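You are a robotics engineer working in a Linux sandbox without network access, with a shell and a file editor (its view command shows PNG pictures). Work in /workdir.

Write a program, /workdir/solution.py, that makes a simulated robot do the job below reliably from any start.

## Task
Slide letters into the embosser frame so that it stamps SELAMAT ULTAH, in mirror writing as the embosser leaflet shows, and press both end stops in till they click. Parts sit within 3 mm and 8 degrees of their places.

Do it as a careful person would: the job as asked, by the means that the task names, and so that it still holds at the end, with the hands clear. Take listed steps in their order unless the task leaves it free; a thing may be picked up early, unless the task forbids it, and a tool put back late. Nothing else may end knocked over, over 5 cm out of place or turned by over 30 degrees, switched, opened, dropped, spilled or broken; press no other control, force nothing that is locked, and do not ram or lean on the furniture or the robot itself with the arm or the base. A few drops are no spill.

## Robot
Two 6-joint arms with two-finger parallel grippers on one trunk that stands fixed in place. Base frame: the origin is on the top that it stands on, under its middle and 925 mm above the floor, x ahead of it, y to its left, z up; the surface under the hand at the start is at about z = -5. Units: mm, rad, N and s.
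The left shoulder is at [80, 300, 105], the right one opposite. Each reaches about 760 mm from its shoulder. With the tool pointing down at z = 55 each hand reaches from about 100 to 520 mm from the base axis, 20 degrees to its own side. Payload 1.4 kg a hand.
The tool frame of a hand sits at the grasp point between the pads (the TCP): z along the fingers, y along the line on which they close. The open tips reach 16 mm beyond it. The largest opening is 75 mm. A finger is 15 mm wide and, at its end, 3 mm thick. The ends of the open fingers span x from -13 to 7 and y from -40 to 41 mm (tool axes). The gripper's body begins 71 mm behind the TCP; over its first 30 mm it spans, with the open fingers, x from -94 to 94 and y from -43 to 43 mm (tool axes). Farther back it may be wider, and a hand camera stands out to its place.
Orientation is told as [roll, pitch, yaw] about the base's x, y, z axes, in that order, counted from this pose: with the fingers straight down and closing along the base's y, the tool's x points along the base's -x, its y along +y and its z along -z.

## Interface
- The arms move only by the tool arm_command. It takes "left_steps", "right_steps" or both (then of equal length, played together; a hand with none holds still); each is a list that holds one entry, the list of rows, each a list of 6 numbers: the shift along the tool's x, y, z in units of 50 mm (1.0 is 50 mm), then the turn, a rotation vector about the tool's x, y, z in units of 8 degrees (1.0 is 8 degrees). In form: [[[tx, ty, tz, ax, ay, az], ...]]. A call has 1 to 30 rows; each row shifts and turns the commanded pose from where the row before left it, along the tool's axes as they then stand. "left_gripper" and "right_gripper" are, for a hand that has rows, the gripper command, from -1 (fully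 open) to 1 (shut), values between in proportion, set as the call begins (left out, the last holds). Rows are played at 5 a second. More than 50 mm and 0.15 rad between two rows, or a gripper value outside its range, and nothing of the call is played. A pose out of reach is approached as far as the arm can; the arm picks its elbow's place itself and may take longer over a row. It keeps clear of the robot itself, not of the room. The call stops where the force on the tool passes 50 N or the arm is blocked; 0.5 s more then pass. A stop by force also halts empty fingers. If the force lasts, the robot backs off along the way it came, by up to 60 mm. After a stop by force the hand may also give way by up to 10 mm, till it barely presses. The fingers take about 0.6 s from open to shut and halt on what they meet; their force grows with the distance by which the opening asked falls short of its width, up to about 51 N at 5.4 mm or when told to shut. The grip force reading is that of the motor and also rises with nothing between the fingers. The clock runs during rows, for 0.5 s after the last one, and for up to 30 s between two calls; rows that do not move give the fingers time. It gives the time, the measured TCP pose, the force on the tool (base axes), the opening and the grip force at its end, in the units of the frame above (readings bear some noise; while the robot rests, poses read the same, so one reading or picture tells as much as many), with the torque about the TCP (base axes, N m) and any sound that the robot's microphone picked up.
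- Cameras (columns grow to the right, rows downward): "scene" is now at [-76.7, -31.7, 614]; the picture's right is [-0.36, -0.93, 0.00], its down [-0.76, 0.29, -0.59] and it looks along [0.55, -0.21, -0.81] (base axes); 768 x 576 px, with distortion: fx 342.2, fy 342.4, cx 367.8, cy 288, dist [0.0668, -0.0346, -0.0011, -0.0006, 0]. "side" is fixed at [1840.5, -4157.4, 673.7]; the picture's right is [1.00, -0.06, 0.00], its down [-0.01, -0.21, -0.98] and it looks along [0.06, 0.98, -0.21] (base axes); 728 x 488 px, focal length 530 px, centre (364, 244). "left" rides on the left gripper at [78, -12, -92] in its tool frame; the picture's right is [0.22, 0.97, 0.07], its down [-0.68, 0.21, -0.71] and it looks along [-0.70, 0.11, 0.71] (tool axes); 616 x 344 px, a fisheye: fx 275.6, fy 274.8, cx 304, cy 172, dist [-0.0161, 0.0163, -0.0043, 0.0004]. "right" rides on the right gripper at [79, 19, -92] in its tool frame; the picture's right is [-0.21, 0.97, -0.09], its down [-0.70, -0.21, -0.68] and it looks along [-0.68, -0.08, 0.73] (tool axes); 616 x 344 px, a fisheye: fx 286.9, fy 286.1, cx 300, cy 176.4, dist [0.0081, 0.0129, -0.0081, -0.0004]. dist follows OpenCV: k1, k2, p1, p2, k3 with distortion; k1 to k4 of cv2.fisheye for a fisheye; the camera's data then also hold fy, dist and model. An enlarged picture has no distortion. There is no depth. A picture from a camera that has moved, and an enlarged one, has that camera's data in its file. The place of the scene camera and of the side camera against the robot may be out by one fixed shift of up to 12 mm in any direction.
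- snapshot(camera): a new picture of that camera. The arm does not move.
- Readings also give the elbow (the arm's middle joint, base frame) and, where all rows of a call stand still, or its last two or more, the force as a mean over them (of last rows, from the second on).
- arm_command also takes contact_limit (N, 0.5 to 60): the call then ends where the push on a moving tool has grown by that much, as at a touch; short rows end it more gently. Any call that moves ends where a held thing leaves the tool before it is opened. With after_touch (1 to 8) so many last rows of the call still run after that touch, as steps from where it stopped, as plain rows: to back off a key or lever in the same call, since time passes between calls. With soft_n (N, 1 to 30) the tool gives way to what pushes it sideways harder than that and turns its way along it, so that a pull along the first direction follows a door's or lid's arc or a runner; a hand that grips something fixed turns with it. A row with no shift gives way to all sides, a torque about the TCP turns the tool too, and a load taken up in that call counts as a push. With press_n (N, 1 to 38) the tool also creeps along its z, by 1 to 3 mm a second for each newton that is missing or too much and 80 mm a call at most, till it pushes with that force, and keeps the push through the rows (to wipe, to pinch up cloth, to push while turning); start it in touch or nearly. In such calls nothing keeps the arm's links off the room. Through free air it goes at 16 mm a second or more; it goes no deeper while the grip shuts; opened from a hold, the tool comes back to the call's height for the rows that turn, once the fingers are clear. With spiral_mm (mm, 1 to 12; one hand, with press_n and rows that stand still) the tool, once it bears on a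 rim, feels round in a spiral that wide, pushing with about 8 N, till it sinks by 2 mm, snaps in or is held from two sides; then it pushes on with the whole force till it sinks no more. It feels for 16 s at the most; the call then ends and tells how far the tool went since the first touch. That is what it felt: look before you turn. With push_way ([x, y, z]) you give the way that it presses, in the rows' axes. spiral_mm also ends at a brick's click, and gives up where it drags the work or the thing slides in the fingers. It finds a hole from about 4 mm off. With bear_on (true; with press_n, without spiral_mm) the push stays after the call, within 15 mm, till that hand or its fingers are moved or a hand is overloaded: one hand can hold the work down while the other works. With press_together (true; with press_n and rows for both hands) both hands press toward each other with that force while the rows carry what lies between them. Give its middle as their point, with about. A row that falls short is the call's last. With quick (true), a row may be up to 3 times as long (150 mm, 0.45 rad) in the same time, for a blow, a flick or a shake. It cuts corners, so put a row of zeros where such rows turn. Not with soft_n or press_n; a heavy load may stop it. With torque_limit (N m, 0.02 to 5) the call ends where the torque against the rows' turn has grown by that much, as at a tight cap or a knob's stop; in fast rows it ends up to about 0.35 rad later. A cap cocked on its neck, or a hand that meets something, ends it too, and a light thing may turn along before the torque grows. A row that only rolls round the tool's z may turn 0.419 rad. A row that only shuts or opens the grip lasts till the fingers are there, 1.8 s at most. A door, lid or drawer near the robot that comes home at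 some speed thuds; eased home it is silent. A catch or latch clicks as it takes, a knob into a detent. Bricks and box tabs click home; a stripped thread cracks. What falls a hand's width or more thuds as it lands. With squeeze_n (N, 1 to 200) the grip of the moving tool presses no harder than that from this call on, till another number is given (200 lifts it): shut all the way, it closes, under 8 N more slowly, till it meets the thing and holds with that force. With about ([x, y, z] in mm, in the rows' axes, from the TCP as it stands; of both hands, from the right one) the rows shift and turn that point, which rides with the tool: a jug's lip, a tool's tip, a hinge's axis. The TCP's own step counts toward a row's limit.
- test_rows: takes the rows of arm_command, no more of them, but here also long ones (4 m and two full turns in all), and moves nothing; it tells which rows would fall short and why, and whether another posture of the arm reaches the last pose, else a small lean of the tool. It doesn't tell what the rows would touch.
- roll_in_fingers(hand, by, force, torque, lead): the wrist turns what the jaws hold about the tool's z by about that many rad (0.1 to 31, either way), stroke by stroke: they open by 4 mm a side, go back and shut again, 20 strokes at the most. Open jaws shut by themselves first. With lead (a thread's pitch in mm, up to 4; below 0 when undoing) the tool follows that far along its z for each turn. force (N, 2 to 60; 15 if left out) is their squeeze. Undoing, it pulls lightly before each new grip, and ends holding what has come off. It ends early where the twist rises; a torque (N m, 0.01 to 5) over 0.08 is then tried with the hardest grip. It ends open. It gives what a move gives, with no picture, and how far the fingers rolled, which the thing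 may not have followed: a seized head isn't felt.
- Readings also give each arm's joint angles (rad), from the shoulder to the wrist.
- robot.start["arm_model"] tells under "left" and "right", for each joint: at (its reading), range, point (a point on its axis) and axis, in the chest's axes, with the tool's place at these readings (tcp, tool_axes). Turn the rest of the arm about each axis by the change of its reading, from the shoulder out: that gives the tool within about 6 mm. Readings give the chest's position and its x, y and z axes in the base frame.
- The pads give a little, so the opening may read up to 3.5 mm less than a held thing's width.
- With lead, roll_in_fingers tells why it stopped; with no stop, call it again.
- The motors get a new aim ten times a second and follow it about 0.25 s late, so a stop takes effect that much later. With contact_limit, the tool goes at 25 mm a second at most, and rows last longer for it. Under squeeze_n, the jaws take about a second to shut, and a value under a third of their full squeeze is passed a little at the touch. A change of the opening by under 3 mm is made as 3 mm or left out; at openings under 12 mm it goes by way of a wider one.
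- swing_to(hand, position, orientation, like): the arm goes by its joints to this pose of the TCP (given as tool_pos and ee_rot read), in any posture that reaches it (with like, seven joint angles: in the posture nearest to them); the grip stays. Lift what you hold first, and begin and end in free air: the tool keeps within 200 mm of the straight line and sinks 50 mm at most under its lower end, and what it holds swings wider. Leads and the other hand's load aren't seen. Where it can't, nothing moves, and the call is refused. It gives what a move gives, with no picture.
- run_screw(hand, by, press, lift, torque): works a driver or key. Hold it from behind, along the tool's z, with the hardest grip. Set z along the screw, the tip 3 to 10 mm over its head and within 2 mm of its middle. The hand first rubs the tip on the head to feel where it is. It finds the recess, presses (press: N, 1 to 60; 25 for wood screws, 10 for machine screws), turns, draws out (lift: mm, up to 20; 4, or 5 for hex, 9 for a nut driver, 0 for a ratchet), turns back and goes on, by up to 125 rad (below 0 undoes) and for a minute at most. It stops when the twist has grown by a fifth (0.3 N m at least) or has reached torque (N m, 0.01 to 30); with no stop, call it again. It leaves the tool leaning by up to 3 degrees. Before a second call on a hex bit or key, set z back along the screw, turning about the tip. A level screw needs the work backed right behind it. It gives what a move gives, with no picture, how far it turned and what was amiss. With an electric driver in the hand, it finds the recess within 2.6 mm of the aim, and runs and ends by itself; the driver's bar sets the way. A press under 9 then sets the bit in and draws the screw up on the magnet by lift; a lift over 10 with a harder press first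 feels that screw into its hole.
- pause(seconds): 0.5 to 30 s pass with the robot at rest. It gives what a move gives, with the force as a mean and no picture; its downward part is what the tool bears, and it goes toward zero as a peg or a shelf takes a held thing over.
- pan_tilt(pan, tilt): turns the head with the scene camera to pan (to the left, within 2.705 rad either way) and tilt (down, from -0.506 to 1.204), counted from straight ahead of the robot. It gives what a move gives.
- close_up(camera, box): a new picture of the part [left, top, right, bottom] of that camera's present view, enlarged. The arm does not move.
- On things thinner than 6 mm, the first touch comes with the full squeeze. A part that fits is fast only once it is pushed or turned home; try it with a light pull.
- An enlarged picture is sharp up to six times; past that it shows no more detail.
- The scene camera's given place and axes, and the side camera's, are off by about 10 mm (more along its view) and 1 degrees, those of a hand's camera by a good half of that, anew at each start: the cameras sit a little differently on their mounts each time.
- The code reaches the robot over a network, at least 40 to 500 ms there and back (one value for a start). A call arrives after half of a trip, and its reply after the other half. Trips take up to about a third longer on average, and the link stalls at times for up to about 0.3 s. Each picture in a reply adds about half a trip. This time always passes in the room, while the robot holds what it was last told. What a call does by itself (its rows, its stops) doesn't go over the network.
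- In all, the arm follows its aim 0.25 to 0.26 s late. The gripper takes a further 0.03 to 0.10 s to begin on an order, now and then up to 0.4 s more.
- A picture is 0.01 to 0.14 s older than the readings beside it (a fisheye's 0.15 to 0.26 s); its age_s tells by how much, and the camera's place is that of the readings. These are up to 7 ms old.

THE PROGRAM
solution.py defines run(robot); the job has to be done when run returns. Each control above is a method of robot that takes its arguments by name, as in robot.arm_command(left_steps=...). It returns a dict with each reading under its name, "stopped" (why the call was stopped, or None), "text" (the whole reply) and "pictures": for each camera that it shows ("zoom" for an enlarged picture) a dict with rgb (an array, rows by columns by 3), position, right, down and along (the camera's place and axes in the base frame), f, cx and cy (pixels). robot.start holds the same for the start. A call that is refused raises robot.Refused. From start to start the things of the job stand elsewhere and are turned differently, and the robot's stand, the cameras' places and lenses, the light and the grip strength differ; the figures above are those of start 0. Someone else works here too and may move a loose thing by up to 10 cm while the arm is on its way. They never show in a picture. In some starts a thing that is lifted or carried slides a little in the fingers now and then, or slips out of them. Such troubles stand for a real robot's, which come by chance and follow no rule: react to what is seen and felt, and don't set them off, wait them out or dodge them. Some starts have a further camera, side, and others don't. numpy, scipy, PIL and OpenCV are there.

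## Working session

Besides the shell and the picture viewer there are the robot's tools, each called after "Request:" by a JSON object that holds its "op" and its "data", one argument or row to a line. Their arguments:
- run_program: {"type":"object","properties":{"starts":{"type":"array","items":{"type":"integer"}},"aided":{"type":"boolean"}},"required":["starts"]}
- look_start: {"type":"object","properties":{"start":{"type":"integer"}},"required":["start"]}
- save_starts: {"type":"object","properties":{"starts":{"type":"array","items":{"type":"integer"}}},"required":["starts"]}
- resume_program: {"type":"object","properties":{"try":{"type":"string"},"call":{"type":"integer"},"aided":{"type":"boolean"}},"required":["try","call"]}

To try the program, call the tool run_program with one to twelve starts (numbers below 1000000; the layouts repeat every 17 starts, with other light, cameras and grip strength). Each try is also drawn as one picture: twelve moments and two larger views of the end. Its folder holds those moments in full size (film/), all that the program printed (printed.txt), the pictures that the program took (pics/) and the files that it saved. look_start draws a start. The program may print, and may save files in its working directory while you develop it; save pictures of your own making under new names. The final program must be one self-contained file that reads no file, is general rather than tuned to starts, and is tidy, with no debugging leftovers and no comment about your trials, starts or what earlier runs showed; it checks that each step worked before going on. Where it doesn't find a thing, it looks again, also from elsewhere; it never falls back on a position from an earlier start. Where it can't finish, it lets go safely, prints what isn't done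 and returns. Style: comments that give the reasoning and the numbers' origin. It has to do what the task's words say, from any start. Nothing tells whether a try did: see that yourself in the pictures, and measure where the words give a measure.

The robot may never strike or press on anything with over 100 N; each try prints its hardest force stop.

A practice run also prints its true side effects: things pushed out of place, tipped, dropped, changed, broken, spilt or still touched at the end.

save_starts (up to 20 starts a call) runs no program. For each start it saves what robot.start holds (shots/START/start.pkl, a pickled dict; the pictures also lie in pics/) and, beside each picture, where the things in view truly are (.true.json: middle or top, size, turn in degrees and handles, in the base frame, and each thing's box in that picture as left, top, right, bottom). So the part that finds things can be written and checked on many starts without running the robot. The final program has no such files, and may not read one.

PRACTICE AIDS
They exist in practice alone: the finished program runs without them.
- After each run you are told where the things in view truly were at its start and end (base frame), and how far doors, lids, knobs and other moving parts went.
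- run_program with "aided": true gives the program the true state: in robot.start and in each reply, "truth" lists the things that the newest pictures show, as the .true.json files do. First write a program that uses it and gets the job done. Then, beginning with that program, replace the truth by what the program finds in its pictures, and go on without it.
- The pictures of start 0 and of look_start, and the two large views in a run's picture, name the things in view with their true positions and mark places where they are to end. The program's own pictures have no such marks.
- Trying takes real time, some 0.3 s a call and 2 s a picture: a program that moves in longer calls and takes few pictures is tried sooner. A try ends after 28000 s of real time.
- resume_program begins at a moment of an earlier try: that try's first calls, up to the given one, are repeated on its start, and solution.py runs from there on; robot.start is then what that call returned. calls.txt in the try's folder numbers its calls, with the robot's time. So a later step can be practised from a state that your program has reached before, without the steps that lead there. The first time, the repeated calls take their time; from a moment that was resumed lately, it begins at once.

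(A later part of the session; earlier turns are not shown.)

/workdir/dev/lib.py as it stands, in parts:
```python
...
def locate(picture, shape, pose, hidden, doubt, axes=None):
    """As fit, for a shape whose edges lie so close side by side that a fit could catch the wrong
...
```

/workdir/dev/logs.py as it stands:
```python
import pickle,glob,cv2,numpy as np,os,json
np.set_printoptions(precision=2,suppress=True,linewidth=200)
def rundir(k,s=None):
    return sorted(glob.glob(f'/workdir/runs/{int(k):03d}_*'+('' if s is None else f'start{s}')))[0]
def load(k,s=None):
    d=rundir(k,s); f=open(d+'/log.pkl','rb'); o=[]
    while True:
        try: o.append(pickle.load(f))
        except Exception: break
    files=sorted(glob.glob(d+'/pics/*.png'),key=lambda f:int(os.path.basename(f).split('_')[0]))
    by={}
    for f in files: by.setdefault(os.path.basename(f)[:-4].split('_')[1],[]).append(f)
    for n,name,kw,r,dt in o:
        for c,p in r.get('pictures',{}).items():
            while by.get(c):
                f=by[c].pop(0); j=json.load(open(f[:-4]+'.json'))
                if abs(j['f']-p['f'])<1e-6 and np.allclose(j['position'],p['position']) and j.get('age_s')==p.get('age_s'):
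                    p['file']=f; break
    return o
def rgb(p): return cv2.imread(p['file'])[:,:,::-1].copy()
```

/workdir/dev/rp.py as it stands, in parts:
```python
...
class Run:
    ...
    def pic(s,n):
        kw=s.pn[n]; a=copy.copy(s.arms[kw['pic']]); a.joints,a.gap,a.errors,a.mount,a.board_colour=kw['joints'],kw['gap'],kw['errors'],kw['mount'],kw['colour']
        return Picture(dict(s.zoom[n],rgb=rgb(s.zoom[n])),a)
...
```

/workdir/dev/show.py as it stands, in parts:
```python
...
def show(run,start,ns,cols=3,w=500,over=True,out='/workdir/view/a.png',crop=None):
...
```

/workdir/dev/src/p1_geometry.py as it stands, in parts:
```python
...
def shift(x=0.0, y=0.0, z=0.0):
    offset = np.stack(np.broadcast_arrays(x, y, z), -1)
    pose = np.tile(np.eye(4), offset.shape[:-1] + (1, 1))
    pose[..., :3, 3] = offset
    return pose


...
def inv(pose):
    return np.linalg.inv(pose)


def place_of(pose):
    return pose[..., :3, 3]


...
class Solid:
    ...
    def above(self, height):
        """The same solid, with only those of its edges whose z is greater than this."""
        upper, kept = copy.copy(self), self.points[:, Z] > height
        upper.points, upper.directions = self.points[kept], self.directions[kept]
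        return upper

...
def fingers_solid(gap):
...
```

Request:
{"op": "run_program", "data": {
  "starts": [8,14,15,12,4,9,11,22,27,19,20],
  "aided": true
}}

```text
start 8: the program ran to its end; ended at 813 s after 544 calls; force stops 0; side effects: none; picture: runs/019_start8/film.png
truly, at the start (base frame, mm): letter s tile middle [401.0, 36.0, 17.0], turned -92.0 degrees; letter e tile middle [446.0, 31.0, 17.0], turned 112.0 degrees; letter l tile middle [406.0, -143.0, 17.0], turned 50.0 degrees; letter a tile middle [487.0, -93.0, 17.0], turned -144.0 degrees; letter m tile middle [400.0, -76.0, 17.0], turned 112.0 degrees; letter a tile middle [201.0, 85.0, 17.0], turned -179.0 degrees; letter t tile middle [442.0, -281.0, 17.0], turned -113.0 degrees; letter u tile middle [489.0, -265.0, 17.0], turned -165.0 degrees; letter a tile middle [482.0, 101.0, 17.0], turned -19.0 degrees; letter l tile middle [287.0, -415.0, 17.0], turned 159.0 degrees; letter t tile middle [465.0, 183.0, 17.0], turned -24.0 degrees; letter h tile middle [234.0, -4.0, 17.0], turned 29.0 degrees; end stop middle [304.0, 197.0, 16.0], turned 68.0 degrees; end stop middle [187.0, -251.0, 16.0], turned -78.0 degrees; letter f tile middle [332.0, -302.0, 17.0], turned -91.0 degrees; letter k tile middle [342.0, 139.0, 17.0], turned -91.0 degrees
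truly, at the end (base frame, mm): letter s tile middle [401.0, 36.0, 17.0], turned -92.0 degrees; letter e tile middle [446.0, 31.0, 17.0], turned 112.0 degrees; letter l tile middle [406.0, -143.0, 17.0], turned 50.0 degrees; letter a tile middle [487.0, -93.0, 17.0], turned -144.0 degrees; letter m tile middle [400.0, -76.0, 17.0], turned 112.0 degrees; letter a tile middle [201.0, 85.0, 17.0], turned -179.0 degrees; letter t tile middle [442.0, -281.0, 17.0], turned -113.0 degrees; letter u tile middle [489.0, -265.0, 17.0], turned -165.0 degrees; letter a tile middle [483.0, 101.0, 17.0], turned -19.0 degrees; letter l tile middle [287.0, -415.0, 17.0], turned 159.0 degrees; letter t tile middle [465.0, 183.0, 17.0], turned -24.0 degrees; letter h tile middle [234.0, -4.0, 17.0], turned 29.0 degrees; end stop middle [292.0, -28.0, 27.0], turned 89.0 degrees; end stop middle [341.0, -8.0, 27.0], turned 88.0 degrees; letter f tile middle [333.0, -302.0, 17.0], turned -91.0 degrees; letter k tile middle [342.0, 139.0, 17.0], turned -91.0 degrees
Trying again: the end stop doesn't click this way up.
Trying again: the end stop doesn't click this way up.
Trying again: the end stop doesn't click this way up.
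All letters are set and both end stops have clicked.

start 14: the program ran to its end; ended at 683 s after 410 calls; force stops 0; side effects: none; picture: runs/019_start14/film.png
truly, at the start (base frame, mm): letter s tile middle [451.0, 0.0, 20.0], turned 133.0 degrees; letter e tile middle [325.0, -282.0, 20.0], turned -58.0 degrees; letter l tile middle [504.0, -192.0, 20.0], turned 61.0 degrees; letter a tile middle [254.0, 293.0, 20.0], turned -93.0 degrees; letter m tile middle [403.0, 350.0, 20.0], turned -148.0 degrees; letter a tile middle [547.0, 190.0, 20.0], turned -90.0 degrees; letter t tile middle [396.0, -310.0, 20.0], turned 100.0 degrees; letter u tile middle [266.0, -246.0, 20.0], turned 53.0 degrees; letter a tile middle [287.0, 19.0, 20.0], turned 166.0 degrees; letter l tile middle [456.0, 140.0, 20.0], turned -55.0 degrees; letter t tile middle [355.0, -156.0, 20.0], turned -85.0 degrees; letter h tile middle [536.0, 59.0, 20.0], turned 153.0 degrees; end stop middle [524.0, 139.0, 18.0], turned -139.0 degrees; end stop middle [498.0, -63.0, 18.0], turned -88.0 degrees; letter k tile middle [387.0, 235.0, 20.0], turned -90.0 degrees; letter f tile middle [386.0, -193.0, 20.0], turned -90.0 degrees
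truly, at the end (base frame, mm): letter s tile middle [451.0, 0.0, 20.0], turned 133.0 degrees; letter e tile middle [326.0, -282.0, 20.0], turned -58.0 degrees; letter l tile middle [504.0, -192.0, 20.0], turned 61.0 degrees; letter a tile middle [254.0, 293.0, 20.0], turned -93.0 degrees; letter m tile middle [403.0, 350.0, 20.0], turned -148.0 degrees; letter a tile middle [547.0, 190.0, 20.0], turned -90.0 degrees; letter t tile middle [396.0, -310.0, 20.0], turned 100.0 degrees; letter u tile middle [266.0, -246.0, 20.0], turned 53.0 degrees; letter a tile middle [288.0, 19.0, 20.0], turned 166.0 degrees; letter l tile middle [456.0, 140.0, 20.0], turned -55.0 degrees; letter t tile middle [355.0, -156.0, 20.0], turned -85.0 degrees; letter h tile middle [537.0, 59.0, 20.0], turned 153.0 degrees; end stop middle [342.0, 72.0, 31.0], turned 89.0 degrees; end stop middle [389.0, 92.0, 31.0], turned -90.0 degrees; letter k tile middle [387.0, 235.0, 20.0], turned -90.0 degrees; letter f tile middle [386.0, -193.0, 20.0], turned -90.0 degrees
Trying again: the end stop doesn't click this way up.
Trying again: the left arm stopped: stopped in row 1 (left hand): the held thing left the tool; the commanded pose is now the measured one.
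Trying again: the end stop doesn't click this way up.
All letters are set and both end stops have clicked.

start 15: the program ran to its end; ended at 438 s after 322 calls; force stops 0; side effects: none; picture: runs/019_start15/film.png
truly, at the start (base frame, mm): letter s tile middle [407.0, -8.0, 15.0], turned -4.0 degrees; letter e tile middle [403.0, -93.0, 15.0], turned -140.0 degrees; letter l tile middle [259.0, -315.0, 15.0], turned -162.0 degrees; letter a tile middle [213.0, -129.0, 15.0], turned 149.0 degrees; letter m tile middle [478.0, -138.0, 15.0], turned 166.0 degrees; letter a tile middle [384.0, -318.0, 15.0], turned 101.0 degrees; letter t tile middle [425.0, -304.0, 15.0], turned -79.0 degrees; letter u tile middle [346.0, -340.0, 15.0], turned 138.0 degrees; letter a tile middle [269.0, -252.0, 15.0], turned -79.0 degrees; letter l tile middle [255.0, -75.0, 15.0], turned -121.0 degrees; letter t tile middle [280.0, 19.0, 15.0], turned 60.0 degrees; letter h tile middle [450.0, 21.0, 15.0], turned -89.0 degrees; end stop middle [498.0, -5.0, 13.0], turned -12.0 degrees; end stop middle [396.0, 116.0, 13.0], turned 65.0 degrees; letter f tile middle [311.0, -317.0, 15.0], turned -97.0 degrees; embosser board middle [343.0, -126.0, 3.0], turned -97.0 degrees
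truly, at the end (base frame, mm): letter s tile middle [407.0, -8.0, 15.0], turned -4.0 degrees; letter e tile middle [403.0, -93.0, 15.0], turned -140.0 degrees; letter l tile middle [259.0, -315.0, 15.0], turned -162.0 degrees; letter a tile middle [213.0, -129.0, 15.0], turned 149.0 degrees; letter m tile middle [478.0, -138.0, 15.0], turned 166.0 degrees; letter a tile middle [384.0, -318.0, 15.0], turned 101.0 degrees; letter t tile middle [425.0, -304.0, 15.0], turned -79.0 degrees; letter u tile middle [346.0, -340.0, 15.0], turned 138.0 degrees; letter a tile middle [269.0, -252.0, 15.0], turned -79.0 degrees; letter l tile middle [255.0, -75.0, 15.0], turned -121.0 degrees; letter t tile middle [280.0, 19.0, 15.0], turned 60.0 degrees; letter h tile middle [450.0, 21.0, 15.0], turned -89.0 degrees; end stop middle [299.0, -74.0, 25.0], turned -95.0 degrees; end stop middle [343.0, -60.0, 25.0], turned 83.0 degrees; letter f tile middle [311.0, -317.0, 15.0], turned -97.0 degrees; embosser frame middle [315.0, -121.0, 14.0], turned -97.0 degrees
Trying again: the end stop doesn't click this way up.
All letters are set and both end stops have clicked.

start 12: the program ran to its end; ended at 1825 s after 1023 calls; force stops 0; side effects: none; picture: runs/019_start12/film.png
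truly, at the start (base frame, mm): letter s tile middle [432.0, 65.0, 10.0], turned 54.0 degrees; letter e tile middle [360.0, 36.0, 10.0], turned -70.0 degrees; letter l tile middle [341.0, -436.0, 10.0], turned -42.0 degrees; letter a tile middle [211.0, -164.0, 10.0], turned 69.0 degrees; letter m tile middle [324.0, -288.0, 10.0], turned 159.0 degrees; letter a tile middle [195.0, -127.0, 10.0], turned 150.0 degrees; letter t tile middle [338.0, -18.0, 10.0], turned -179.0 degrees; letter u tile middle [401.0, 22.0, 10.0], turned -161.0 degrees; letter a tile middle [435.0, -311.0, 10.0], turned 72.0 degrees; letter l tile middle [431.0, 114.0, 10.0], turned 40.0 degrees; letter t tile middle [256.0, 168.0, 10.0], turned -67.0 degrees; letter h tile middle [181.0, -305.0, 10.0], turned 144.0 degrees; end stop middle [421.0, -154.0, 9.0], turned 69.0 degrees; end stop middle [436.0, -54.0, 9.0], turned -110.0 degrees; letter f tile middle [290.0, -305.0, 10.0], turned -92.0 degrees; embosser leaflet middle [573.0, -171.0, 108.0], turned -91.0 degrees
truly, at the end (base frame, mm): letter s tile middle [302.0, -167.0, 21.0], turned -90.0 degrees; letter e tile middle [302.0, -150.0, 22.0], turned -90.0 degrees; letter l tile middle [341.0, -436.0, 10.0], turned -42.0 degrees; letter a tile middle [211.0, -164.0, 10.0], turned 69.0 degrees; letter m tile middle [302.0, -99.0, 25.0], turned -90.0 degrees; letter a tile middle [302.0, -82.0, 25.0], turned -90.0 degrees; letter t tile middle [338.0, -18.0, 10.0], turned -179.0 degrees; letter u tile middle [401.0, 22.0, 10.0], turned -161.0 degrees; letter a tile middle [302.0, -116.0, 24.0], turned -90.0 degrees; letter l tile middle [302.0, -133.0, 23.0], turned -90.0 degrees; letter t tile middle [302.0, -56.0,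 27.0], turned -90.0 degrees; letter h tile middle [181.0, -305.0, 10.0], turned 144.0 degrees; end stop middle [284.0, -13.0, 11.0], turned 92.0 degrees; end stop middle [367.0, 82.0, 9.0], turned 60.0 degrees; letter f tile middle [290.0, -305.0, 10.0], turned -92.0 degrees; embosser board middle [305.0, -126.0, 0.0], turned -92.0 degrees
Trying again: the end stop doesn't click this way up.
Trying again: the frame isn't seen to stay in its seat.
Trying again: the frame isn't seen to stay in its seat.
Trying again: the frame isn't seen to stay in its seat.
Trying again: the frame isn't seen in its place.
Trying again: the frame isn't seen in its place.
Trying again: the frame isn't seen in its place.
Trying again: the frame isn't seen in its place.
Trying again: the frame isn't seen in its place.
Trying again: the frame isn't seen in its place.
Trying again: the frame isn't seen in its place.
Trying again: the frame isn't seen in its place.
Giving up: the stop can't be set.
Not done: stop of SELAMAT, U of ULTAH, L of ULTAH, T of ULTAH, A of ULTAH, H of ULTAH, stop of ULTAH

start 4: the program ran to its end; ended at 1562 s after 1200 calls; force stops 0; side effects: em stop0 is still touched; picture: runs/019_start4/film.png
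truly, at the start (base frame, mm): letter s tile middle [231.0, -182.0, 20.0], turned -156.0 degrees; letter e tile middle [350.0, 458.0, 20.0], turned 25.0 degrees; letter l tile middle [484.0, 103.0, 20.0], turned 60.0 degrees; letter a tile middle [446.0, 147.0, 20.0], turned 152.0 degrees; letter m tile middle [138.0, -24.0, 8.0], turned 178.0 degrees; letter a tile middle [469.0, 276.0, 20.0], turned 104.0 degrees; letter t tile middle [429.0, -79.0, 20.0], turned 15.0 degrees; letter u tile middle [352.0, 262.0, 20.0], turned -17.0 degrees; letter a tile middle [373.0, -21.0, 20.0], turned 112.0 degrees; letter l tile middle [440.0, -185.0, 20.0], turned -119.0 degrees; letter t tile middle [422.0, -12.0, 20.0], turned 166.0 degrees; letter h tile middle [176.0, 56.0, 20.0], turned 87.0 degrees; end stop middle [394.0, 67.0, 18.0], turned -48.0 degrees; end stop middle [232.0, 119.0, 18.0], turned 140.0 degrees; letter k tile middle [353.0, 319.0, 20.0], turned -97.0 degrees; embosser board middle [338.0, 107.0, 8.0], turned -97.0 degrees
truly, at the end (base frame, mm): letter s tile middle [320.0, 34.0, 31.0], turned 83.0 degrees; letter e tile middle [322.0, 54.0, 31.0], turned -97.0 degrees; letter l tile middle [324.0, 74.0, 31.0], turned -97.0 degrees; letter a tile middle [332.0, 134.0, 31.0], turned -97.0 degrees; letter m tile middle [329.0, 114.0, 31.0], turned -97.0 degrees; letter a tile middle [327.0, 94.0, 31.0], turned -97.0 degrees; letter t tile middle [281.0, 100.0, 31.0], turned -97.0 degrees; letter u tile middle [276.0, 60.0, 31.0], turned -97.0 degrees; letter a tile middle [284.0, 120.0, 31.0], turned -97.0 degrees; letter l tile middle [278.0, 80.0, 31.0], turned -97.0 degrees; letter t tile middle [334.0, 154.0, 31.0], turned -97.0 degrees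; letter h tile middle [285.0, 140.0, 31.0], turned 83.0 degrees; end stop middle [278.0, -44.0, 18.0], turned 19.0 degrees; end stop middle [337.0, 177.0, 30.0], turned 83.0 degrees; letter f tile middle [302.0, -104.0, 20.0], turned -96.0 degrees; embosser frame middle [306.0, 111.0, 19.0], turned -97.0 degrees
Trying again: dropped.
Trying again: the fingers hold 0.0 mm, not the M's 19.4.
Trying again: the fingers hold 12.5 mm, not the M's 20.4.
Trying again: dropped.
Trying again: dropped.
Trying again: the fingers hold 25.2 mm, not the tile's 19.4.
Trying again: the fingers hold 25.2 mm, not the tile's 19.4.
Trying again: dropped.
Trying again: the frame isn't seen to stay in its seat.
Trying again: the fingers hold 0.8 mm, not the A's 19.4.
Trying again: the left hand is held 6 mm off its aim.
Trying again: the left hand is held 7 mm off its aim.
Trying again: dropped.
Trying again: the right hand is held 6 mm off its aim.
Trying again: the fingers hold 25.2 mm, not the tile's 19.4.
Trying again: dropped.
CRASH RuntimeError('dev cap')

start 9: the program ran to its end; ended at 1757 s after 1200 calls; force stops 0; side effects: the hand isn't clear of em u3; picture: runs/019_start9/film.png
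truly, at the start (base frame, mm): letter s tile middle [446.0, -31.0, 15.0], turned 140.0 degrees; letter e tile middle [479.0, -206.0, 15.0], turned 176.0 degrees; letter l tile middle [413.0, -79.0, 15.0], turned -94.0 degrees; letter a tile middle [202.0, -358.0, 15.0], turned 176.0 degrees; letter m tile middle [423.0, -434.0, 15.0], turned 158.0 degrees; letter a tile middle [478.0, 84.0, 15.0], turned -63.0 degrees; letter t tile middle [267.0, -440.0, 15.0], turned 124.0 degrees; letter u tile middle [484.0, 22.0, 15.0], turned 176.0 degrees; letter a tile middle [456.0, -107.0, 15.0], turned 25.0 degrees; letter l tile middle [230.0, -26.0, 15.0], turned -51.0 degrees; letter t tile middle [205.0, -197.0, 15.0], turned -17.0 degrees; letter h tile middle [503.0, -124.0, 15.0], turned -146.0 degrees; end stop middle [405.0, -227.0, 13.0], turned -4.0 degrees; end stop middle [381.0, -282.0, 13.0], turned 125.0 degrees; letter f tile middle [327.0, -361.0, 15.0], turned -96.0 degrees; embosser board middle [358.0, -163.0, 4.0], turned -96.0 degrees
truly, at the end (base frame, mm): letter s tile middle [346.0, -233.0, 26.0], turned -96.0 degrees; letter l tile middle [415.0, -79.0, 15.0], turned -95.0 degrees; letter a tile middle [361.0, -105.0, 26.0], turned 105.0 degrees; letter a tile middle [352.0, -176.0, 26.0], turned -96.0 degrees; letter t tile middle [268.0, -440.0, 15.0], turned 124.0 degrees; letter u tile middle [485.0, 22.0, 15.0], turned 176.0 degrees; letter a tile middle [288.0, -15.0, 15.0], turned 139.0 degrees; letter t tile middle [207.0, -197.0, 15.0], turned -17.0 degrees; letter h tile middle [504.0, -125.0, 15.0], turned -146.0 degrees; letter k tile middle [371.0, 37.0, 15.0], turned -96.0 degrees; embosser frame middle [331.0, -161.0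, 14.0], turned -96.0 degrees; embosser board middle [359.0, -163.0, 4.0], turned -96.0 degrees; letter f tile middle [329.0, -361.0, 15.0], turned -96.0 degrees; embosser leaflet middle [629.0, -191.0, 115.0], turned -96.0 degrees; roller board middle [241.0, -151.0, -330.0], turned -96.0 degrees
Trying again: dropped.
Trying again: dropped.
Trying again: dropped.
Trying again: the A doesn't go into the pocket.
Trying again: the A doesn't go into the pocket.
Trying again: the A doesn't go into the pocket.
Trying again: the A can't be brought into a grip for the frame.
Trying again: the A doesn't go into the pocket.
Trying again: the A doesn't go into the pocket.
Trying again: the A doesn't go into the pocket.
Trying again: the right hand is held 5 mm off its aim.
Trying again: the A doesn't go into the pocket.
CRASH RuntimeError('dev cap')

start 11: the program ran to its end; ended at 1624 s after 1200 calls; force stops 0; side effects: none; picture: runs/019_start11/film.png
truly, at the start (base frame, mm): letter s tile middle [305.0, -192.0, 10.0], turned -122.0 degrees; letter e tile middle [453.0, -134.0, 10.0], turned 147.0 degrees; letter l tile middle [252.0, -152.0, 10.0], turned 35.0 degrees; letter a tile middle [263.0, -195.0, 10.0], turned -32.0 degrees; letter m tile middle [418.0, 179.0, 10.0], turned -139.0 degrees; letter a tile middle [270.0, -252.0, 10.0], turned 165.0 degrees; letter t tile middle [498.0, -112.0, 10.0], turned -1.0 degrees; letter u tile middle [352.0, -322.0, 10.0], turned -29.0 degrees; letter a tile middle [425.0, -268.0, 10.0], turned 24.0 degrees; letter l tile middle [267.0, 146.0, 10.0], turned 7.0 degrees; letter t tile middle [405.0, 59.0, 10.0], turned 42.0 degrees; letter h tile middle [475.0, -21.0, 10.0], turned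 -168.0 degrees; end stop middle [466.0, -266.0, 8.0], turned 27.0 degrees; end stop middle [468.0, 59.0, 8.0], turned 87.0 degrees; letter f tile middle [344.0, -250.0, 10.0], turned -88.0 degrees; letter k tile middle [332.0, 129.0, 10.0], turned -88.0 degrees
truly, at the end (base frame, mm): letter s tile middle [343.0, -121.0, 22.0], turned -91.0 degrees; letter e tile middle [343.0, -103.0, 22.0], turned -91.0 degrees; letter l tile middle [252.0, -152.0, 10.0], turned 35.0 degrees; letter a tile middle [345.0, -31.0, 25.0], turned -91.0 degrees; letter m tile middle [344.0, -49.0, 25.0], turned -91.0 degrees; letter a tile middle [344.0, -67.0, 24.0], turned -91.0 degrees; letter t tile middle [334.0, 49.0, 10.0], turned 176.0 degrees; letter u tile middle [352.0, -322.0, 10.0], turned -29.0 degrees; letter a tile middle [425.0, -268.0, 10.0], turned 24.0 degrees; letter l tile middle [344.0, -85.0, 23.0], turned -91.0 degrees; letter t tile middle [295.0, 90.0, 10.0], turned -1.0 degrees; letter h tile middle [475.0, -21.0, 10.0], turned -168.0 degrees; end stop middle [466.0, -266.0, 8.0], turned 27.0 degrees; end stop middle [468.0, 59.0, 8.0], turned 87.0 degrees; letter f tile middle [344.0, -250.0, 10.0], turned -88.0 degrees; paperback middle [194.0, 474.0, 76.0], turned 8.0 degrees
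Trying again: dropped.
Trying again: dropped.
Trying again: the frame isn't seen to stay in its seat.
Trying again: the frame isn't seen to stay in its seat.
Trying again: the frame isn't seen to stay in its seat.
Trying again: the frame isn't seen to stay in its seat.
Trying again: the left hand is held 6 mm off its aim.
Trying again: the right hand is held 21 mm off its aim.
Trying again: the left hand is held 16 mm off its aim.
CRASH RuntimeError('dev cap')

start 22: the program ran to its end; ended at 797 s after 586 calls; force stops 0; side effects: none; picture: runs/019_start22/film.png
truly, at the start (base frame, mm): letter s tile middle [211.0, -319.0, 16.0], turned -44.0 degrees; letter e tile middle [432.0, -329.0, 16.0], turned 71.0 degrees; letter l tile middle [414.0, 145.0, 16.0], turned -42.0 degrees; letter a tile middle [489.0, -52.0, 16.0], turned 4.0 degrees; letter m tile middle [305.0, -342.0, 16.0], turned -116.0 degrees; letter a tile middle [449.0, -41.0, 16.0], turned -11.0 degrees; letter t tile middle [422.0, -225.0, 16.0], turned -53.0 degrees; letter u tile middle [496.0, -101.0, 16.0], turned -164.0 degrees; letter a tile middle [516.0, 90.0, 16.0], turned 174.0 degrees; letter l tile middle [247.0, -223.0, 16.0], turned -133.0 degrees; letter t tile middle [514.0, 13.0, 16.0], turned 11.0 degrees; letter h tile middle [487.0, -200.0, 16.0], turned -171.0 degrees; end stop middle [263.0, -110.0, 14.0], turned -77.0 degrees; end stop middle [314.0, -231.0, 14.0], turned -173.0 degrees; letter f tile middle [338.0, -300.0, 16.0], turned -97.0 degrees; letter k tile middle [384.0, 93.0, 16.0], turned -97.0 degrees
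truly, at the end (base frame, mm): letter s tile middle [355.0, -172.0, 28.0], turned -97.0 degrees; letter e tile middle [357.0, -153.0, 28.0], turned -97.0 degrees; letter l tile middle [317.0, -129.0, 28.0], turned -97.0 degrees; letter a tile middle [366.0, -78.0, 28.0], turned -97.0 degrees; letter m tile middle [364.0, -97.0, 28.0], turned -97.0 degrees; letter a tile middle [362.0, -116.0, 28.0], turned -97.0 degrees; letter t tile middle [368.0, -59.0, 28.0], turned -97.0 degrees; letter u tile middle [314.0, -148.0, 28.0], turned -97.0 degrees; letter a tile middle [321.0, -92.0, 28.0], turned -97.0 degrees; letter l tile middle [359.0, -134.0, 28.0], turned -97.0 degrees; letter t tile middle [319.0, -111.0, 28.0], turned -97.0 degrees; letter h tile middle [323.0, -73.0, 28.0], turned -97.0 degrees; end stop middle [325.0, -52.0, 26.0], turned -96.0 degrees; end stop middle [371.0, -38.0, 26.0], turned -97.0 degrees; letter f tile middle [338.0, -300.0, 16.0], turned -97.0 degrees; embosser frame middle [342.0, -100.0, 15.0], turned -97.0 degrees
All letters are set and both end stops have clicked.

start 27: the program ran to its end; ended at 832 s after 563 calls; force stops 0; side effects: none; picture: runs/019_start27/film.png
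truly, at the start (base frame, mm): letter s tile middle [496.0, -183.0, 15.0], turned -24.0 degrees; letter e tile middle [445.0, 14.0, 15.0], turned 14.0 degrees; letter l tile middle [380.0, -215.0, 15.0], turned -110.0 degrees; letter a tile middle [526.0, 89.0, 15.0], turned -15.0 degrees; letter m tile middle [530.0, -96.0, 15.0], turned -23.0 degrees; letter a tile middle [481.0, 33.0, 15.0], turned -4.0 degrees; letter t tile middle [254.0, 162.0, 15.0], turned -48.0 degrees; letter u tile middle [365.0, 223.0, 15.0], turned -12.0 degrees; letter a tile middle [485.0, -38.0, 15.0], turned 71.0 degrees; letter l tile middle [253.0, -110.0, 15.0], turned 12.0 degrees; letter t tile middle [302.0, -320.0, 15.0], turned -149.0 degrees; letter h tile middle [263.0, -175.0, 15.0], turned -16.0 degrees; end stop middle [497.0, -274.0, 13.0], turned -136.0 degrees; end stop middle [581.0, -161.0, 2.0], turned 71.0 degrees; letter f tile middle [400.0, -297.0, 15.0], turned -84.0 degrees; letter k tile middle [360.0, 111.0, 15.0], turned -84.0 degrees
truly, at the end (base frame, mm): letter s tile middle [389.0, -164.0, 28.0], turned 96.0 degrees; letter e tile middle [387.0, -144.0, 28.0], turned -84.0 degrees; letter l tile middle [385.0, -125.0, 28.0], turned -84.0 degrees; letter a tile middle [380.0, -66.0, 28.0], turned -85.0 degrees; letter m tile middle [382.0, -86.0, 28.0], turned -85.0 degrees; letter a tile middle [384.0, -105.0, 28.0], turned -84.0 degrees; letter t tile middle [339.0, -110.0, 28.0], turned -84.0 degrees; letter u tile middle [342.0, -149.0, 28.0], turned -84.0 degrees; letter a tile middle [337.0, -91.0, 28.0], turned -84.0 degrees; letter l tile middle [341.0, -129.0, 28.0], turned -84.0 degrees; letter t tile middle [378.0, -46.0, 28.0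], turned -84.0 degrees; letter h tile middle [335.0, -71.0, 28.0], turned 96.0 degrees; end stop middle [376.0, -25.0, 27.0], turned -84.0 degrees; end stop middle [333.0, -49.0, 27.0], turned 95.0 degrees; letter f tile middle [400.0, -297.0, 15.0], turned -84.0 degrees; letter k tile middle [360.0, 111.0, 15.0], turned -84.0 degrees
All letters are set and both end stops have clicked.

start 19: the program ran to its end; ended at 1355 s after 898 calls; force stops 0; side effects: none; picture: runs/019_start19/film.png
truly, at the start (base frame, mm): letter s tile middle [417.0, -207.0, 17.0], turned -72.0 degrees; letter e tile middle [484.0, 210.0, 17.0], turned -23.0 degrees; letter l tile middle [232.0, -290.0, 17.0], turned 42.0 degrees; letter a tile middle [353.0, -338.0, 17.0], turned 73.0 degrees; letter m tile middle [453.0, 98.0, 17.0], turned 90.0 degrees; letter a tile middle [576.0, 133.0, 6.0], turned -90.0 degrees; letter t tile middle [479.0, -268.0, 17.0], turned 22.0 degrees; letter u tile middle [521.0, 181.0, 17.0], turned -173.0 degrees; letter a tile middle [489.0, -23.0, 17.0], turned 159.0 degrees; letter l tile middle [269.0, 64.0, 17.0], turned 88.0 degrees; letter t tile middle [185.0, -122.0, 6.0], turned 132.0 degrees; letter h tile middle [432.0, -82.0, 17.0], turned -92.0 degrees; end stop middle [482.0, -137.0, 16.0], turned 104.0 degrees; end stop middle [269.0, -56.0, 16.0], turned 2.0 degrees; letter f tile middle [361.0, -218.0, 17.0], turned -94.0 degrees; letter k tile middle [386.0, 180.0, 17.0], turned -94.0 degrees
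truly, at the end (base frame, mm): letter s tile middle [371.0, -90.0, 29.0], turned 87.0 degrees; letter e tile middle [372.0, -71.0, 29.0], turned -93.0 degrees; letter l tile middle [330.0, -49.0, 29.0], turned -94.0 degrees; letter a tile middle [374.0, -33.0, 29.0], turned -93.0 degrees; letter m tile middle [376.0, -14.0, 29.0], turned -93.0 degrees; letter a tile middle [301.0, 151.0, 17.0], turned 180.0 degrees; letter t tile middle [378.0, 24.0, 29.0], turned -93.0 degrees; letter u tile middle [329.0, -68.0, 29.0], turned -94.0 degrees; letter a tile middle [377.0, 5.0, 29.0], turned -93.0 degrees; letter l tile middle [373.0, -52.0, 29.0], turned -93.0 degrees; letter t tile middle [272.0, 1.0, 17.0], turned -140.0 degrees; letter h tile middle [432.0, -82.0, 17.0], turned -92.0 degrees; end stop middle [482.0, -137.0, 16.0], turned 104.0 degrees; end stop middle [379.0, 46.0, 27.0], turned -94.0 degrees; letter f tile middle [361.0, -218.0, 17.0], turned -94.0 degrees; letter k tile middle [386.0, 180.0, 17.0], turned -94.0 degrees
Giving up: no T is to be found where it can be grasped.
Not done: T of ULTAH, A of ULTAH, H of ULTAH, stop of ULTAH

start 20: the program ran to its end; ended at 806 s after 590 calls; force stops 0; side effects: none; picture: runs/019_start20/film.png
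truly, at the start (base frame, mm): letter s tile middle [504.0, -256.0, 14.0], turned -51.0 degrees; letter e tile middle [206.0, -92.0, 14.0], turned 37.0 degrees; letter l tile middle [504.0, -69.0, 14.0], turned -36.0 degrees; letter a tile middle [418.0, -206.0, 14.0], turned -61.0 degrees; letter m tile middle [524.0, -166.0, 14.0], turned -124.0 degrees; letter a tile middle [418.0, -8.0, 14.0], turned -4.0 degrees; letter t tile middle [508.0, 13.0, 14.0], turned 66.0 degrees; letter u tile middle [441.0, -386.0, 14.0], turned -119.0 degrees; letter a tile middle [212.0, -211.0, 14.0], turned -25.0 degrees; letter l tile middle [169.0, 48.0, 0.0], turned -153.0 degrees; letter t tile middle [240.0, -316.0, 14.0], turned -60.0 degrees; letter h tile middle [477.0, 69.0, 14.0], turned -80.0 degrees; end stop middle [397.0, 53.0, 12.0], turned -33.0 degrees; end stop middle [318.0, 205.0, 12.0], turned 114.0 degrees; letter f tile middle [356.0, -326.0, 14.0], turned -89.0 degrees; rice vinegar bottle middle [360.0, 432.0, 111.0], turned 76.0 degrees
truly, at the end (base frame, mm): letter s tile middle [462.0, -194.0, 14.0], turned -125.0 degrees; letter e tile middle [206.0, -92.0, 14.0], turned 37.0 degrees; letter l tile middle [504.0, -69.0, 14.0], turned -36.0 degrees; letter a tile middle [418.0, -206.0, 14.0], turned -61.0 degrees; letter m tile middle [524.0, -166.0, 14.0], turned -124.0 degrees; letter a tile middle [418.0, -8.0, 14.0], turned -4.0 degrees; letter t tile middle [508.0, 13.0, 14.0], turned 66.0 degrees; letter u tile middle [441.0, -386.0, 14.0], turned -119.0 degrees; letter a tile middle [212.0, -211.0, 14.0], turned -25.0 degrees; letter l tile middle [169.0, 48.0, 0.0], turned -153.0 degrees; letter t tile middle [240.0, -316.0, 14.0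], turned -60.0 degrees; letter h tile middle [477.0, 69.0, 14.0], turned -80.0 degrees; end stop middle [397.0, 53.0, 12.0], turned -33.0 degrees; end stop middle [318.0, 205.0, 12.0], turned 114.0 degrees; letter f tile middle [356.0, -326.0, 14.0], turned -89.0 degrees; rice vinegar bottle middle [360.0, 432.0, 111.0], turned 76.0 degrees
Trying again: the fingers hold 0.0 mm, not the S's 19.3.
Trying again: the fingers hold 0.0 mm, not the S's 19.3.
Trying again: the fingers hold 0.0 mm, not the S's 19.3.
Trying again: the fingers hold 0.0 mm, not the S's 19.3.
Trying again: the fingers hold 0.0 mm, not the S's 20.3.
Trying again: the fingers hold 0.0 mm, not the S's 19.4.
Trying again: the fingers hold 0.0 mm, not the S's 19.4.
Trying again: the fingers hold 0.0 mm, not the S's 20.5.
Trying again: the fingers hold 0.0 mm, not the S's 20.5.
Trying again: the fingers have missed the fallen part.
Trying again: the fingers hold 0.0 mm, not the S's 19.4.
Trying again: the fingers hold 0.0 mm, not the S's 19.4.
Giving up: the S can't be set.
Not done: S of SELAMAT, E of SELAMAT, L of SELAMAT, A of SELAMAT, M of SELAMAT, A of SELAMAT, T of SELAMAT, stop of SELAMAT, U of ULTAH, L of ULTAH, T of ULTAH, A of ULTAH, H of ULTAH, stop of ULTAH
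```

```bash
cd /workdir/dev; cat > fl <<'E'
#!/bin/bash
# fl run start from to [width]: dev log lines
awk -v a=$3 -v b=$4 '{n=substr($1,2)+0} n>=a&&n<=b' /workdir/runs/$(printf %03d $1)_start$2/dev.txt | grep -v "\] -$" | cut -c1-${5:-150}
E
chmod +x fl; ./fl 19 20 0 110 | grep -vE "identify.* [A-RT-Z] \[" | head -30; python - <<'E'
from show import *
L=load(19,20)
for n,name,kw,r,_ in L:
    if name=='note' and 'fit' in kw and n<34 and 'share' in kw: print(n,round(kw['share'],2),(kw['pose']-kw['guess'])[:3,3].round(1),kw['pose'][:3,3].round(1))
show(19,20,[2,19],2,500)
E
```

```text
[34] board [ 324.5 -114.4    3.8] -89.4 [1.016, 1.016, 0.975] leaflet 220.0 corr [1.6 1.6 0.9 0.1 0.2 0.1]
[34] right [-0.5  0.7  1.5 -0.1 -1.3 -1.5] [ 4.8 -1.9 -2.1]
[34] left [ 0.3 -0.1 -0.2  1.4  0.4 -2.4] [-4.7  2.   2.5]
[34] search None 0
[46] identify [ 490.3 -257.4   13.1] S [ 496.4 -251.5   10.4] 129 1.0
[57] identify [393.6  64.3  13.1] stop [384.7  52.1  15.1] 147 1.0
[79] identify [310.4 205.7  13.1] stop [309.6 206.5  15.1] 114 1.0
[80] identify [174.4  51.7  13.1] tile [161.9  49.8   3.2] 57 -0.0
[80] known AAEFHKLMSTUsst
[87] identify [ 460.1 -203.    13.1] S [ 460.4 -201.8   11.7] 98 1.0
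[92] identify [ 460.4 -201.8   11.7] S [ 467.  -203.8   12.9] 98 1.0
[92] pick S right [ 466.8 -202.5   30.7] tilt 4 cost 0.1 to frame
[96] TROUBLE the fingers hold 0.0 mm, not the S's 19.3
[99] identify [ 469.1 -202.7   13.1] S [ 468.  -203.4   12.2] 98 1.0
[102] search ['S', 'E', 'L', 'A', 'M', 'A', 'T', 'stop', 'U', 'L', 'T', 'A', 'H', 'stop'] 1
2 0.48 [ 0.1 -0.   0.3] [ -0.9   2.8 120.6]
2 0.48 [-0.1  0.1 -0.6] [ -1.4   2.7 122.7]
2 0.51 [-0.  -0.3  0.4] [ -1.9   2.5 124.9]
19 0.93 [-0.2 -0.1  0.3] [  7.3  -0.8 106.9]
19 0.93 [-0.  -2.3  0.4] [  7.3  -0.8 106.9]
19 0.93 [ 0.1  1.5 -2.6] [  7.3  -0.8 106.9]
```

View /workdir/view/a.png

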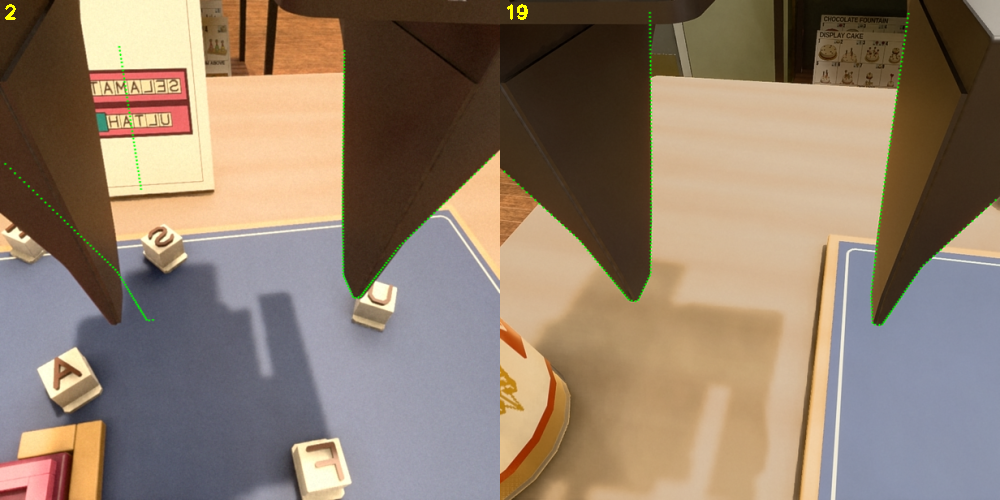

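```bash
cd /workdir/dev; cat off.py | head -40; cat > t_mount.py <<'E'
from ds import *; import re,glob,time
np.set_printoptions(precision=1,suppress=True,linewidth=200)
seen=set(); C=[]
for d in sorted(glob.glob('/workdir/runs/01[3-9]_start*')+glob.glob('/workdir/runs/02*_start*'))[::-1]:
    run,st=map(int,re.findall(r'(\d+)_start(\d+)',d)[0])
    if st in seen: continue
    try: R=Run(run,st)
    except Exception: continue
    seen.add(st)
    for name in('right','left'):
        p=R.pic(min(n for n,kw in R.pn.items() if kw['pic']==name)); C.append((st,name,p))
if __name__=='__main__':
  for st,name,p in sorted(C,key=lambda c:c[0]):
    F=fingers_solid(p.gap).above(-48); g=inv(p.arm.mount); t=time.time()
    a=locate(p,F,g,None,[4,4,4,.004,.004,.004])
    rs=[locate(p,F,shift(z=z)@g,None,[4,4,1.5,.004,.004,.004],shift(*place_of(g))) for z in range(-24,25,8)]
    b=max(rs,key=lambda r:r[1])
    print(st,name,'old %.2f'%a[1],(a[0]-g)[:3,3],'new %.2f'%b[1],(b[0]-g)[:3,3],np.array([r[1] for r in rs])*10,round(time.time()-t,1))
E
python t_mount.py
```

```text
from logs import *
import importlib, lib
from lib import *
class FakeRobot:
    def __init__(s,start):
        s.start=dict(start); s.start['pictures']={c:dict(p,rgb=rgb(p)) for c,p in start['pictures'].items() if 'file' in p}
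def survey(run,start):
    """returns arms, list of pictures, truth"""
    L=load(run,start); R=FakeRobot(L[0][3])
    arms={n:Arm(R,n) for n in('left','right')}
    pics=[];truth={};last=None;seen=set()
    for n,name,kw,r,dt in L:
        for t in r.get('truth',[]) or []:
            truth[(t['name'],)+tuple(np.round(np.array(t.get('centre',t.get('top')))[:2]/15))]=t
        if name=='close_up':
            last=dict(r['pictures']['zoom']); last['rgb']=rgb(last)
            if kw['camera'] not in seen:
                seen.add(kw['camera']); R.close_up=lambda **k:{'pictures':{'zoom':last}}
                arms[kw['camera']].calibrate_mount()
        if name=='note' and 'survey' in kw:
            a=arms[kw['survey']]; a.joints=kw['joints']; a.gap=kw['gap']; p=Picture(last,a); p.cmd=kw['cmd']; p.file=last['file']; pics.append(p)
    return arms,pics,list(truth.values())

def calibrated(run,s):
    arms,pics,truth=survey(run,s)
    for p in pics: p.joints=p.joints-PLAY*np.clip((p.cmd-p.joints)/0.003,-1,1)*(run<9)
    B=Board(pics,list(arms.values()))
    fr=[t for t in truth if 'embosser frame' in t['name']][0]
    W=B.frame@inv(shift(*fr['centre'][:2],fr['foot_top_z'][0])@turn(Z,fr['yaw']*DEG))
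    for t in truth:
        if 'centre' in t: t['at']=apply(W,t['centre']); t['yw']=t['yaw']*DEG+yaw_of(W)
    return arms,pics,truth,B
def zoom(p,place,half=40):
    """a close-up made from a wide picture (same camera axes, shifted centre)"""
    c=apply(inv(p.camera),place); u=p.pixels(c); k=308/(half*p.focal/c[2]*length(c)/c[2])
    im=cv2.warpAffine(cv2.imread(p.file)[:,:,::-1],np.array([[k,0,308-k*u[0]],[0,k,308-k*u[1]]]),(616,616),flags=cv2.INTER_CUBIC,borderMode=cv2.BORDER_REPLICATE)
    q=Picture(dict(rgb=im,f=p.focal*k,cx=(p.centre[0]-u[0])*k+308,cy=(p.centre[1]-u[1])*k+308),p.arm); q.joints,q.gap,q.correction=p.joints,p.gap,p.correction
    return q
def draw(p,things,im=None,col=(0,255,0),r=1):
    if im is None: im=np.ascontiguousarray(p.rgb[:,:,::-1].astype(np.uint8))
0 right old 0.92 [0.3 6.8 0.7] new 0.92 [0.3 6.8 0.7] [3.9 4.2 5.  9.2 6.8 6.6 5.4] 0.8
0 left old 0.93 [2.2 4.  5.4] new 0.93 [2.2 4.  5.4] [3.7 3.8 4.1 9.3 9.3 4.5 4.1] 0.8
1 right old 0.93 [  3.1   4.1 -10.6] new 0.94 [  3.1   4.1 -10.6] [4.7 9.4 9.3 5.5 4.6 4.2 4.1] 0.8
1 left old 0.88 [-1.2  1.8  4.3] new 0.88 [-1.1  1.8  4.3] [3.6 4.3 4.4 8.8 8.8 5.7 5.9] 0.8
2 right old 0.91 [-1.7 -1.5  8.1] new 0.91 [-1.7 -1.6  8.2] [3.3 3.5 4.2 9.  9.1 9.1 5.9] 0.8
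2 left old 0.91 [2.  7.8 0.4] new 0.91 [2.  7.8 0.4] [4.4 4.4 5.2 9.1 9.1 6.3 5.2] 0.7
3 right old 0.91 [2.8 0.1 0.3] new 0.91 [2.8 0.1 0.3] [3.7 3.8 9.1 9.1 9.1 5.6 5.9] 0.7
3 left old 0.87 [ 3.  -1.5  8.8] new 0.88 [ 3.  -1.5  8.9] [3.4 3.5 3.9 8.7 8.8 8.8 4. ] 0.7
4 right old 0.49 [ 3.9  6.6 -6.9] new 0.94 [  6.4   7.  -18. ] [9.4 9.4 5.1 4.  3.9 3.8 3.5] 0.7
4 left old 0.90 [ 2.2 -3.9  6.3] new 0.91 [ 2.2 -3.9  6.4] [4.4 4.3 4.3 8.9 9.  9.1 6.3] 0.8
5 right old 0.92 [-4.8  7.9 -6.4] new 0.93 [-4.8  7.9 -6.4] [4.5 4.6 9.3 9.1 3.6 3.3 2.6] 0.7
5 left old 0.90 [-0.2  3.  -7.2] new 0.90 [-0.2  3.  -7.2] [4.3 5.  9.  9.  5.  4.4 4.9] 0.7
6 right old 0.77 [ 2.5  3.  -1.5] new 0.77 [ 2.5  3.  -1.4] [4.3 4.5 7.5 7.7 6.2 5.7 5.5] 0.8
6 left old 0.93 [-2.  2.  7.] new 0.93 [-2.  2.  7.] [3.8 4.1 4.6 9.2 9.3 9.3 5.7] 0.7
7 right old 0.87 [-0.5 -5.3  4.7] new 0.88 [-0.5 -5.4  4.7] [4.3 4.5 4.7 8.7 8.8 5.4 5.6] 0.7
7 left old 0.93 [-2.8  0.8 -7.3] new 0.93 [-2.8  0.8 -7.3] [4.4 4.9 9.3 9.3 5.  5.7 5.3] 0.8
8 right old 0.93 [-1.3  5.5 -1. ] new 0.93 [-1.3  5.5 -1. ] [4.3 4.1 9.3 9.3 5.9 5.9 5.9] 0.7
8 left old 0.92 [ 3.4  6.7 -6.2] new 0.92 [ 3.4  6.7 -6.2] [4.2 4.2 9.2 9.2 5.7 3.8 3.6] 0.7
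9 right old 0.91 [-1.6  7.2  4.8] new 0.92 [-1.6  7.2  4.8] [4.7 4.7 4.8 9.1 9.2 4.7 6. ] 0.8
9 left old 0.93 [-3.  -3.4  4.2] new 0.93 [-3.  -3.4  4.2] [4.6 4.6 5.2 9.3 9.3 5.2 4.4] 0.8
10 right old 0.92 [-4.4  3.4  3.8] new 0.92 [-4.4  3.4  3.8] [4.  4.5 4.7 9.2 9.2 5.7 5.2] 0.7
10 left old 0.92 [ 1.1  3.7 -6. ] new 0.92 [ 1.1  3.7 -6. ] [4.1 4.3 9.2 9.2 4.9 5.3 3.9] 0.7
11 right old 0.91 [ 3.6 -0.8  6.5] new 0.91 [ 3.7 -0.8  6.5] [3.7 3.5 4.3 9.  9.1 9.1 4.8] 0.7
11 left old 0.92 [-0.3 -1.4 -5.3] new 0.92 [-0.3 -1.4 -5.3] [4.1 4.9 9.2 9.2 4.9 4.3 4.3] 0.7
12 right old 0.92 [ 0.9  1.  -0.3] new 0.92 [ 0.9  1.  -0.3] [4.2 4.7 9.2 9.1 9.2 4.4 5.3] 0.8
12 left old 0.93 [ 1.4  0.9 -7.2] new 0.93 [ 1.4  0.9 -7.2] [4.  4.4 9.3 9.3 3.8 3.7 3.8] 0.8
13 right old 0.90 [ 8.4 -1.2 -8.1] new 0.90 [ 8.4 -1.2 -8.1] [3.9 4.6 9.  5.  4.3 4.2 3.8] 0.7
13 left old 0.92 [5.9 5.3 5.4] new 0.92 [5.9 5.3 5.4] [3.7 4.1 4.6 9.2 9.2 4.8 3.8] 0.8
14 right old 0.90 [ 3.3 -4.5 -3.9] new 0.90 [ 3.3 -4.5 -3.9] [3.7 4.4 9.  9.  4.5 4.1 4.6] 0.7
14 left old 0.91 [ 3.1 -0.8 -6.8] new 0.91 [ 3.1 -0.8 -6.8] [4.2 4.8 9.1 9.1 4.3 4.1 4.8] 0.7
15 right old 0.92 [ 5.3 -4.1  4.6] new 0.92 [ 5.3 -4.1  4.6] [4.  3.8 3.9 9.2 9.2 5.  5.4] 0.7
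15 left old 0.93 [ 2.8 -2.5 -2.3] new 0.93 [ 2.8 -2.6 -2.3] [3.7 4.2 9.3 9.3 5.3 3.8 3.9] 0.7
16 right old 0.94 [-0.9  3.1 -0.6] new 0.94 [-0.9  3.2 -0.7] [4.  4.2 9.4 9.3 9.3 4.2 5.3] 0.7
16 left old 0.90 [ -0.4  -3.7 -10.2] new 0.90 [ -0.4  -3.7 -10.2] [4.1 9.  9.  4.3 4.3 5.3 3.1] 0.7
19 right old 0.90 [ 1.6 -1.3 -7.3] new 0.90 [ 1.6 -1.3 -7.3] [4.3 5.1 9.  8.9 5.8 5.8 6.2] 0.7
19 left old 0.91 [2.1 1.2 8.3] new 0.92 [2.1 1.1 8.4] [3.4 3.5 4.3 4.6 9.1 9.2 4. ] 0.7
20 right old 0.51 [-3.6  2.4  2. ] new 0.93 [  1.4   3.7 -17.1] [9.3 9.3 5.6 4.9 5.5 5.5 5.8] 0.7
20 left old 0.93 [ 2.3  3.6 -9.2] new 0.93 [ 2.3  3.6 -9.2] [4.3 9.3 9.3 4.9 5.1 5.5 3.8] 0.7
22 right old 0.92 [1.  2.9 2.2] new 0.92 [1.  2.9 2.2] [4.4 4.1 5.  9.2 9.2 6.3 5.3] 0.7
22 left old 0.91 [  1.8   1.7 -11.5] new 0.92 [  1.8   1.7 -11.6] [4.7 9.2 9.1 4.7 3.7 5.2 4. ] 0.7
23 right old 0.93 [ 3.2  4.9 -0.2] new 0.93 [ 3.2  4.9 -0.2] [3.8 4.3 9.  9.2 9.3 5.1 5.1] 0.7
23 left old 0.92 [ 1.7 -2.1 -6.2] new 0.92 [ 1.7 -2.1 -6.2] [4.7 5.1 9.2 9.1 6.4 5.6 4.4] 0.6
27 right old 0.91 [ 2.9 -0.1 -3.1] new 0.90 [ 2.9 -0.1 -3.1] [3.8 4.8 8.9 9.  4.3 4.5 4. ] 0.7
27 left old 0.92 [-1.7  7.1 -0.2] new 0.92 [-1.7  7.1 -0.2] [4.2 4.2 9.2 9.2 7.3 4.1 5.7] 0.7
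```

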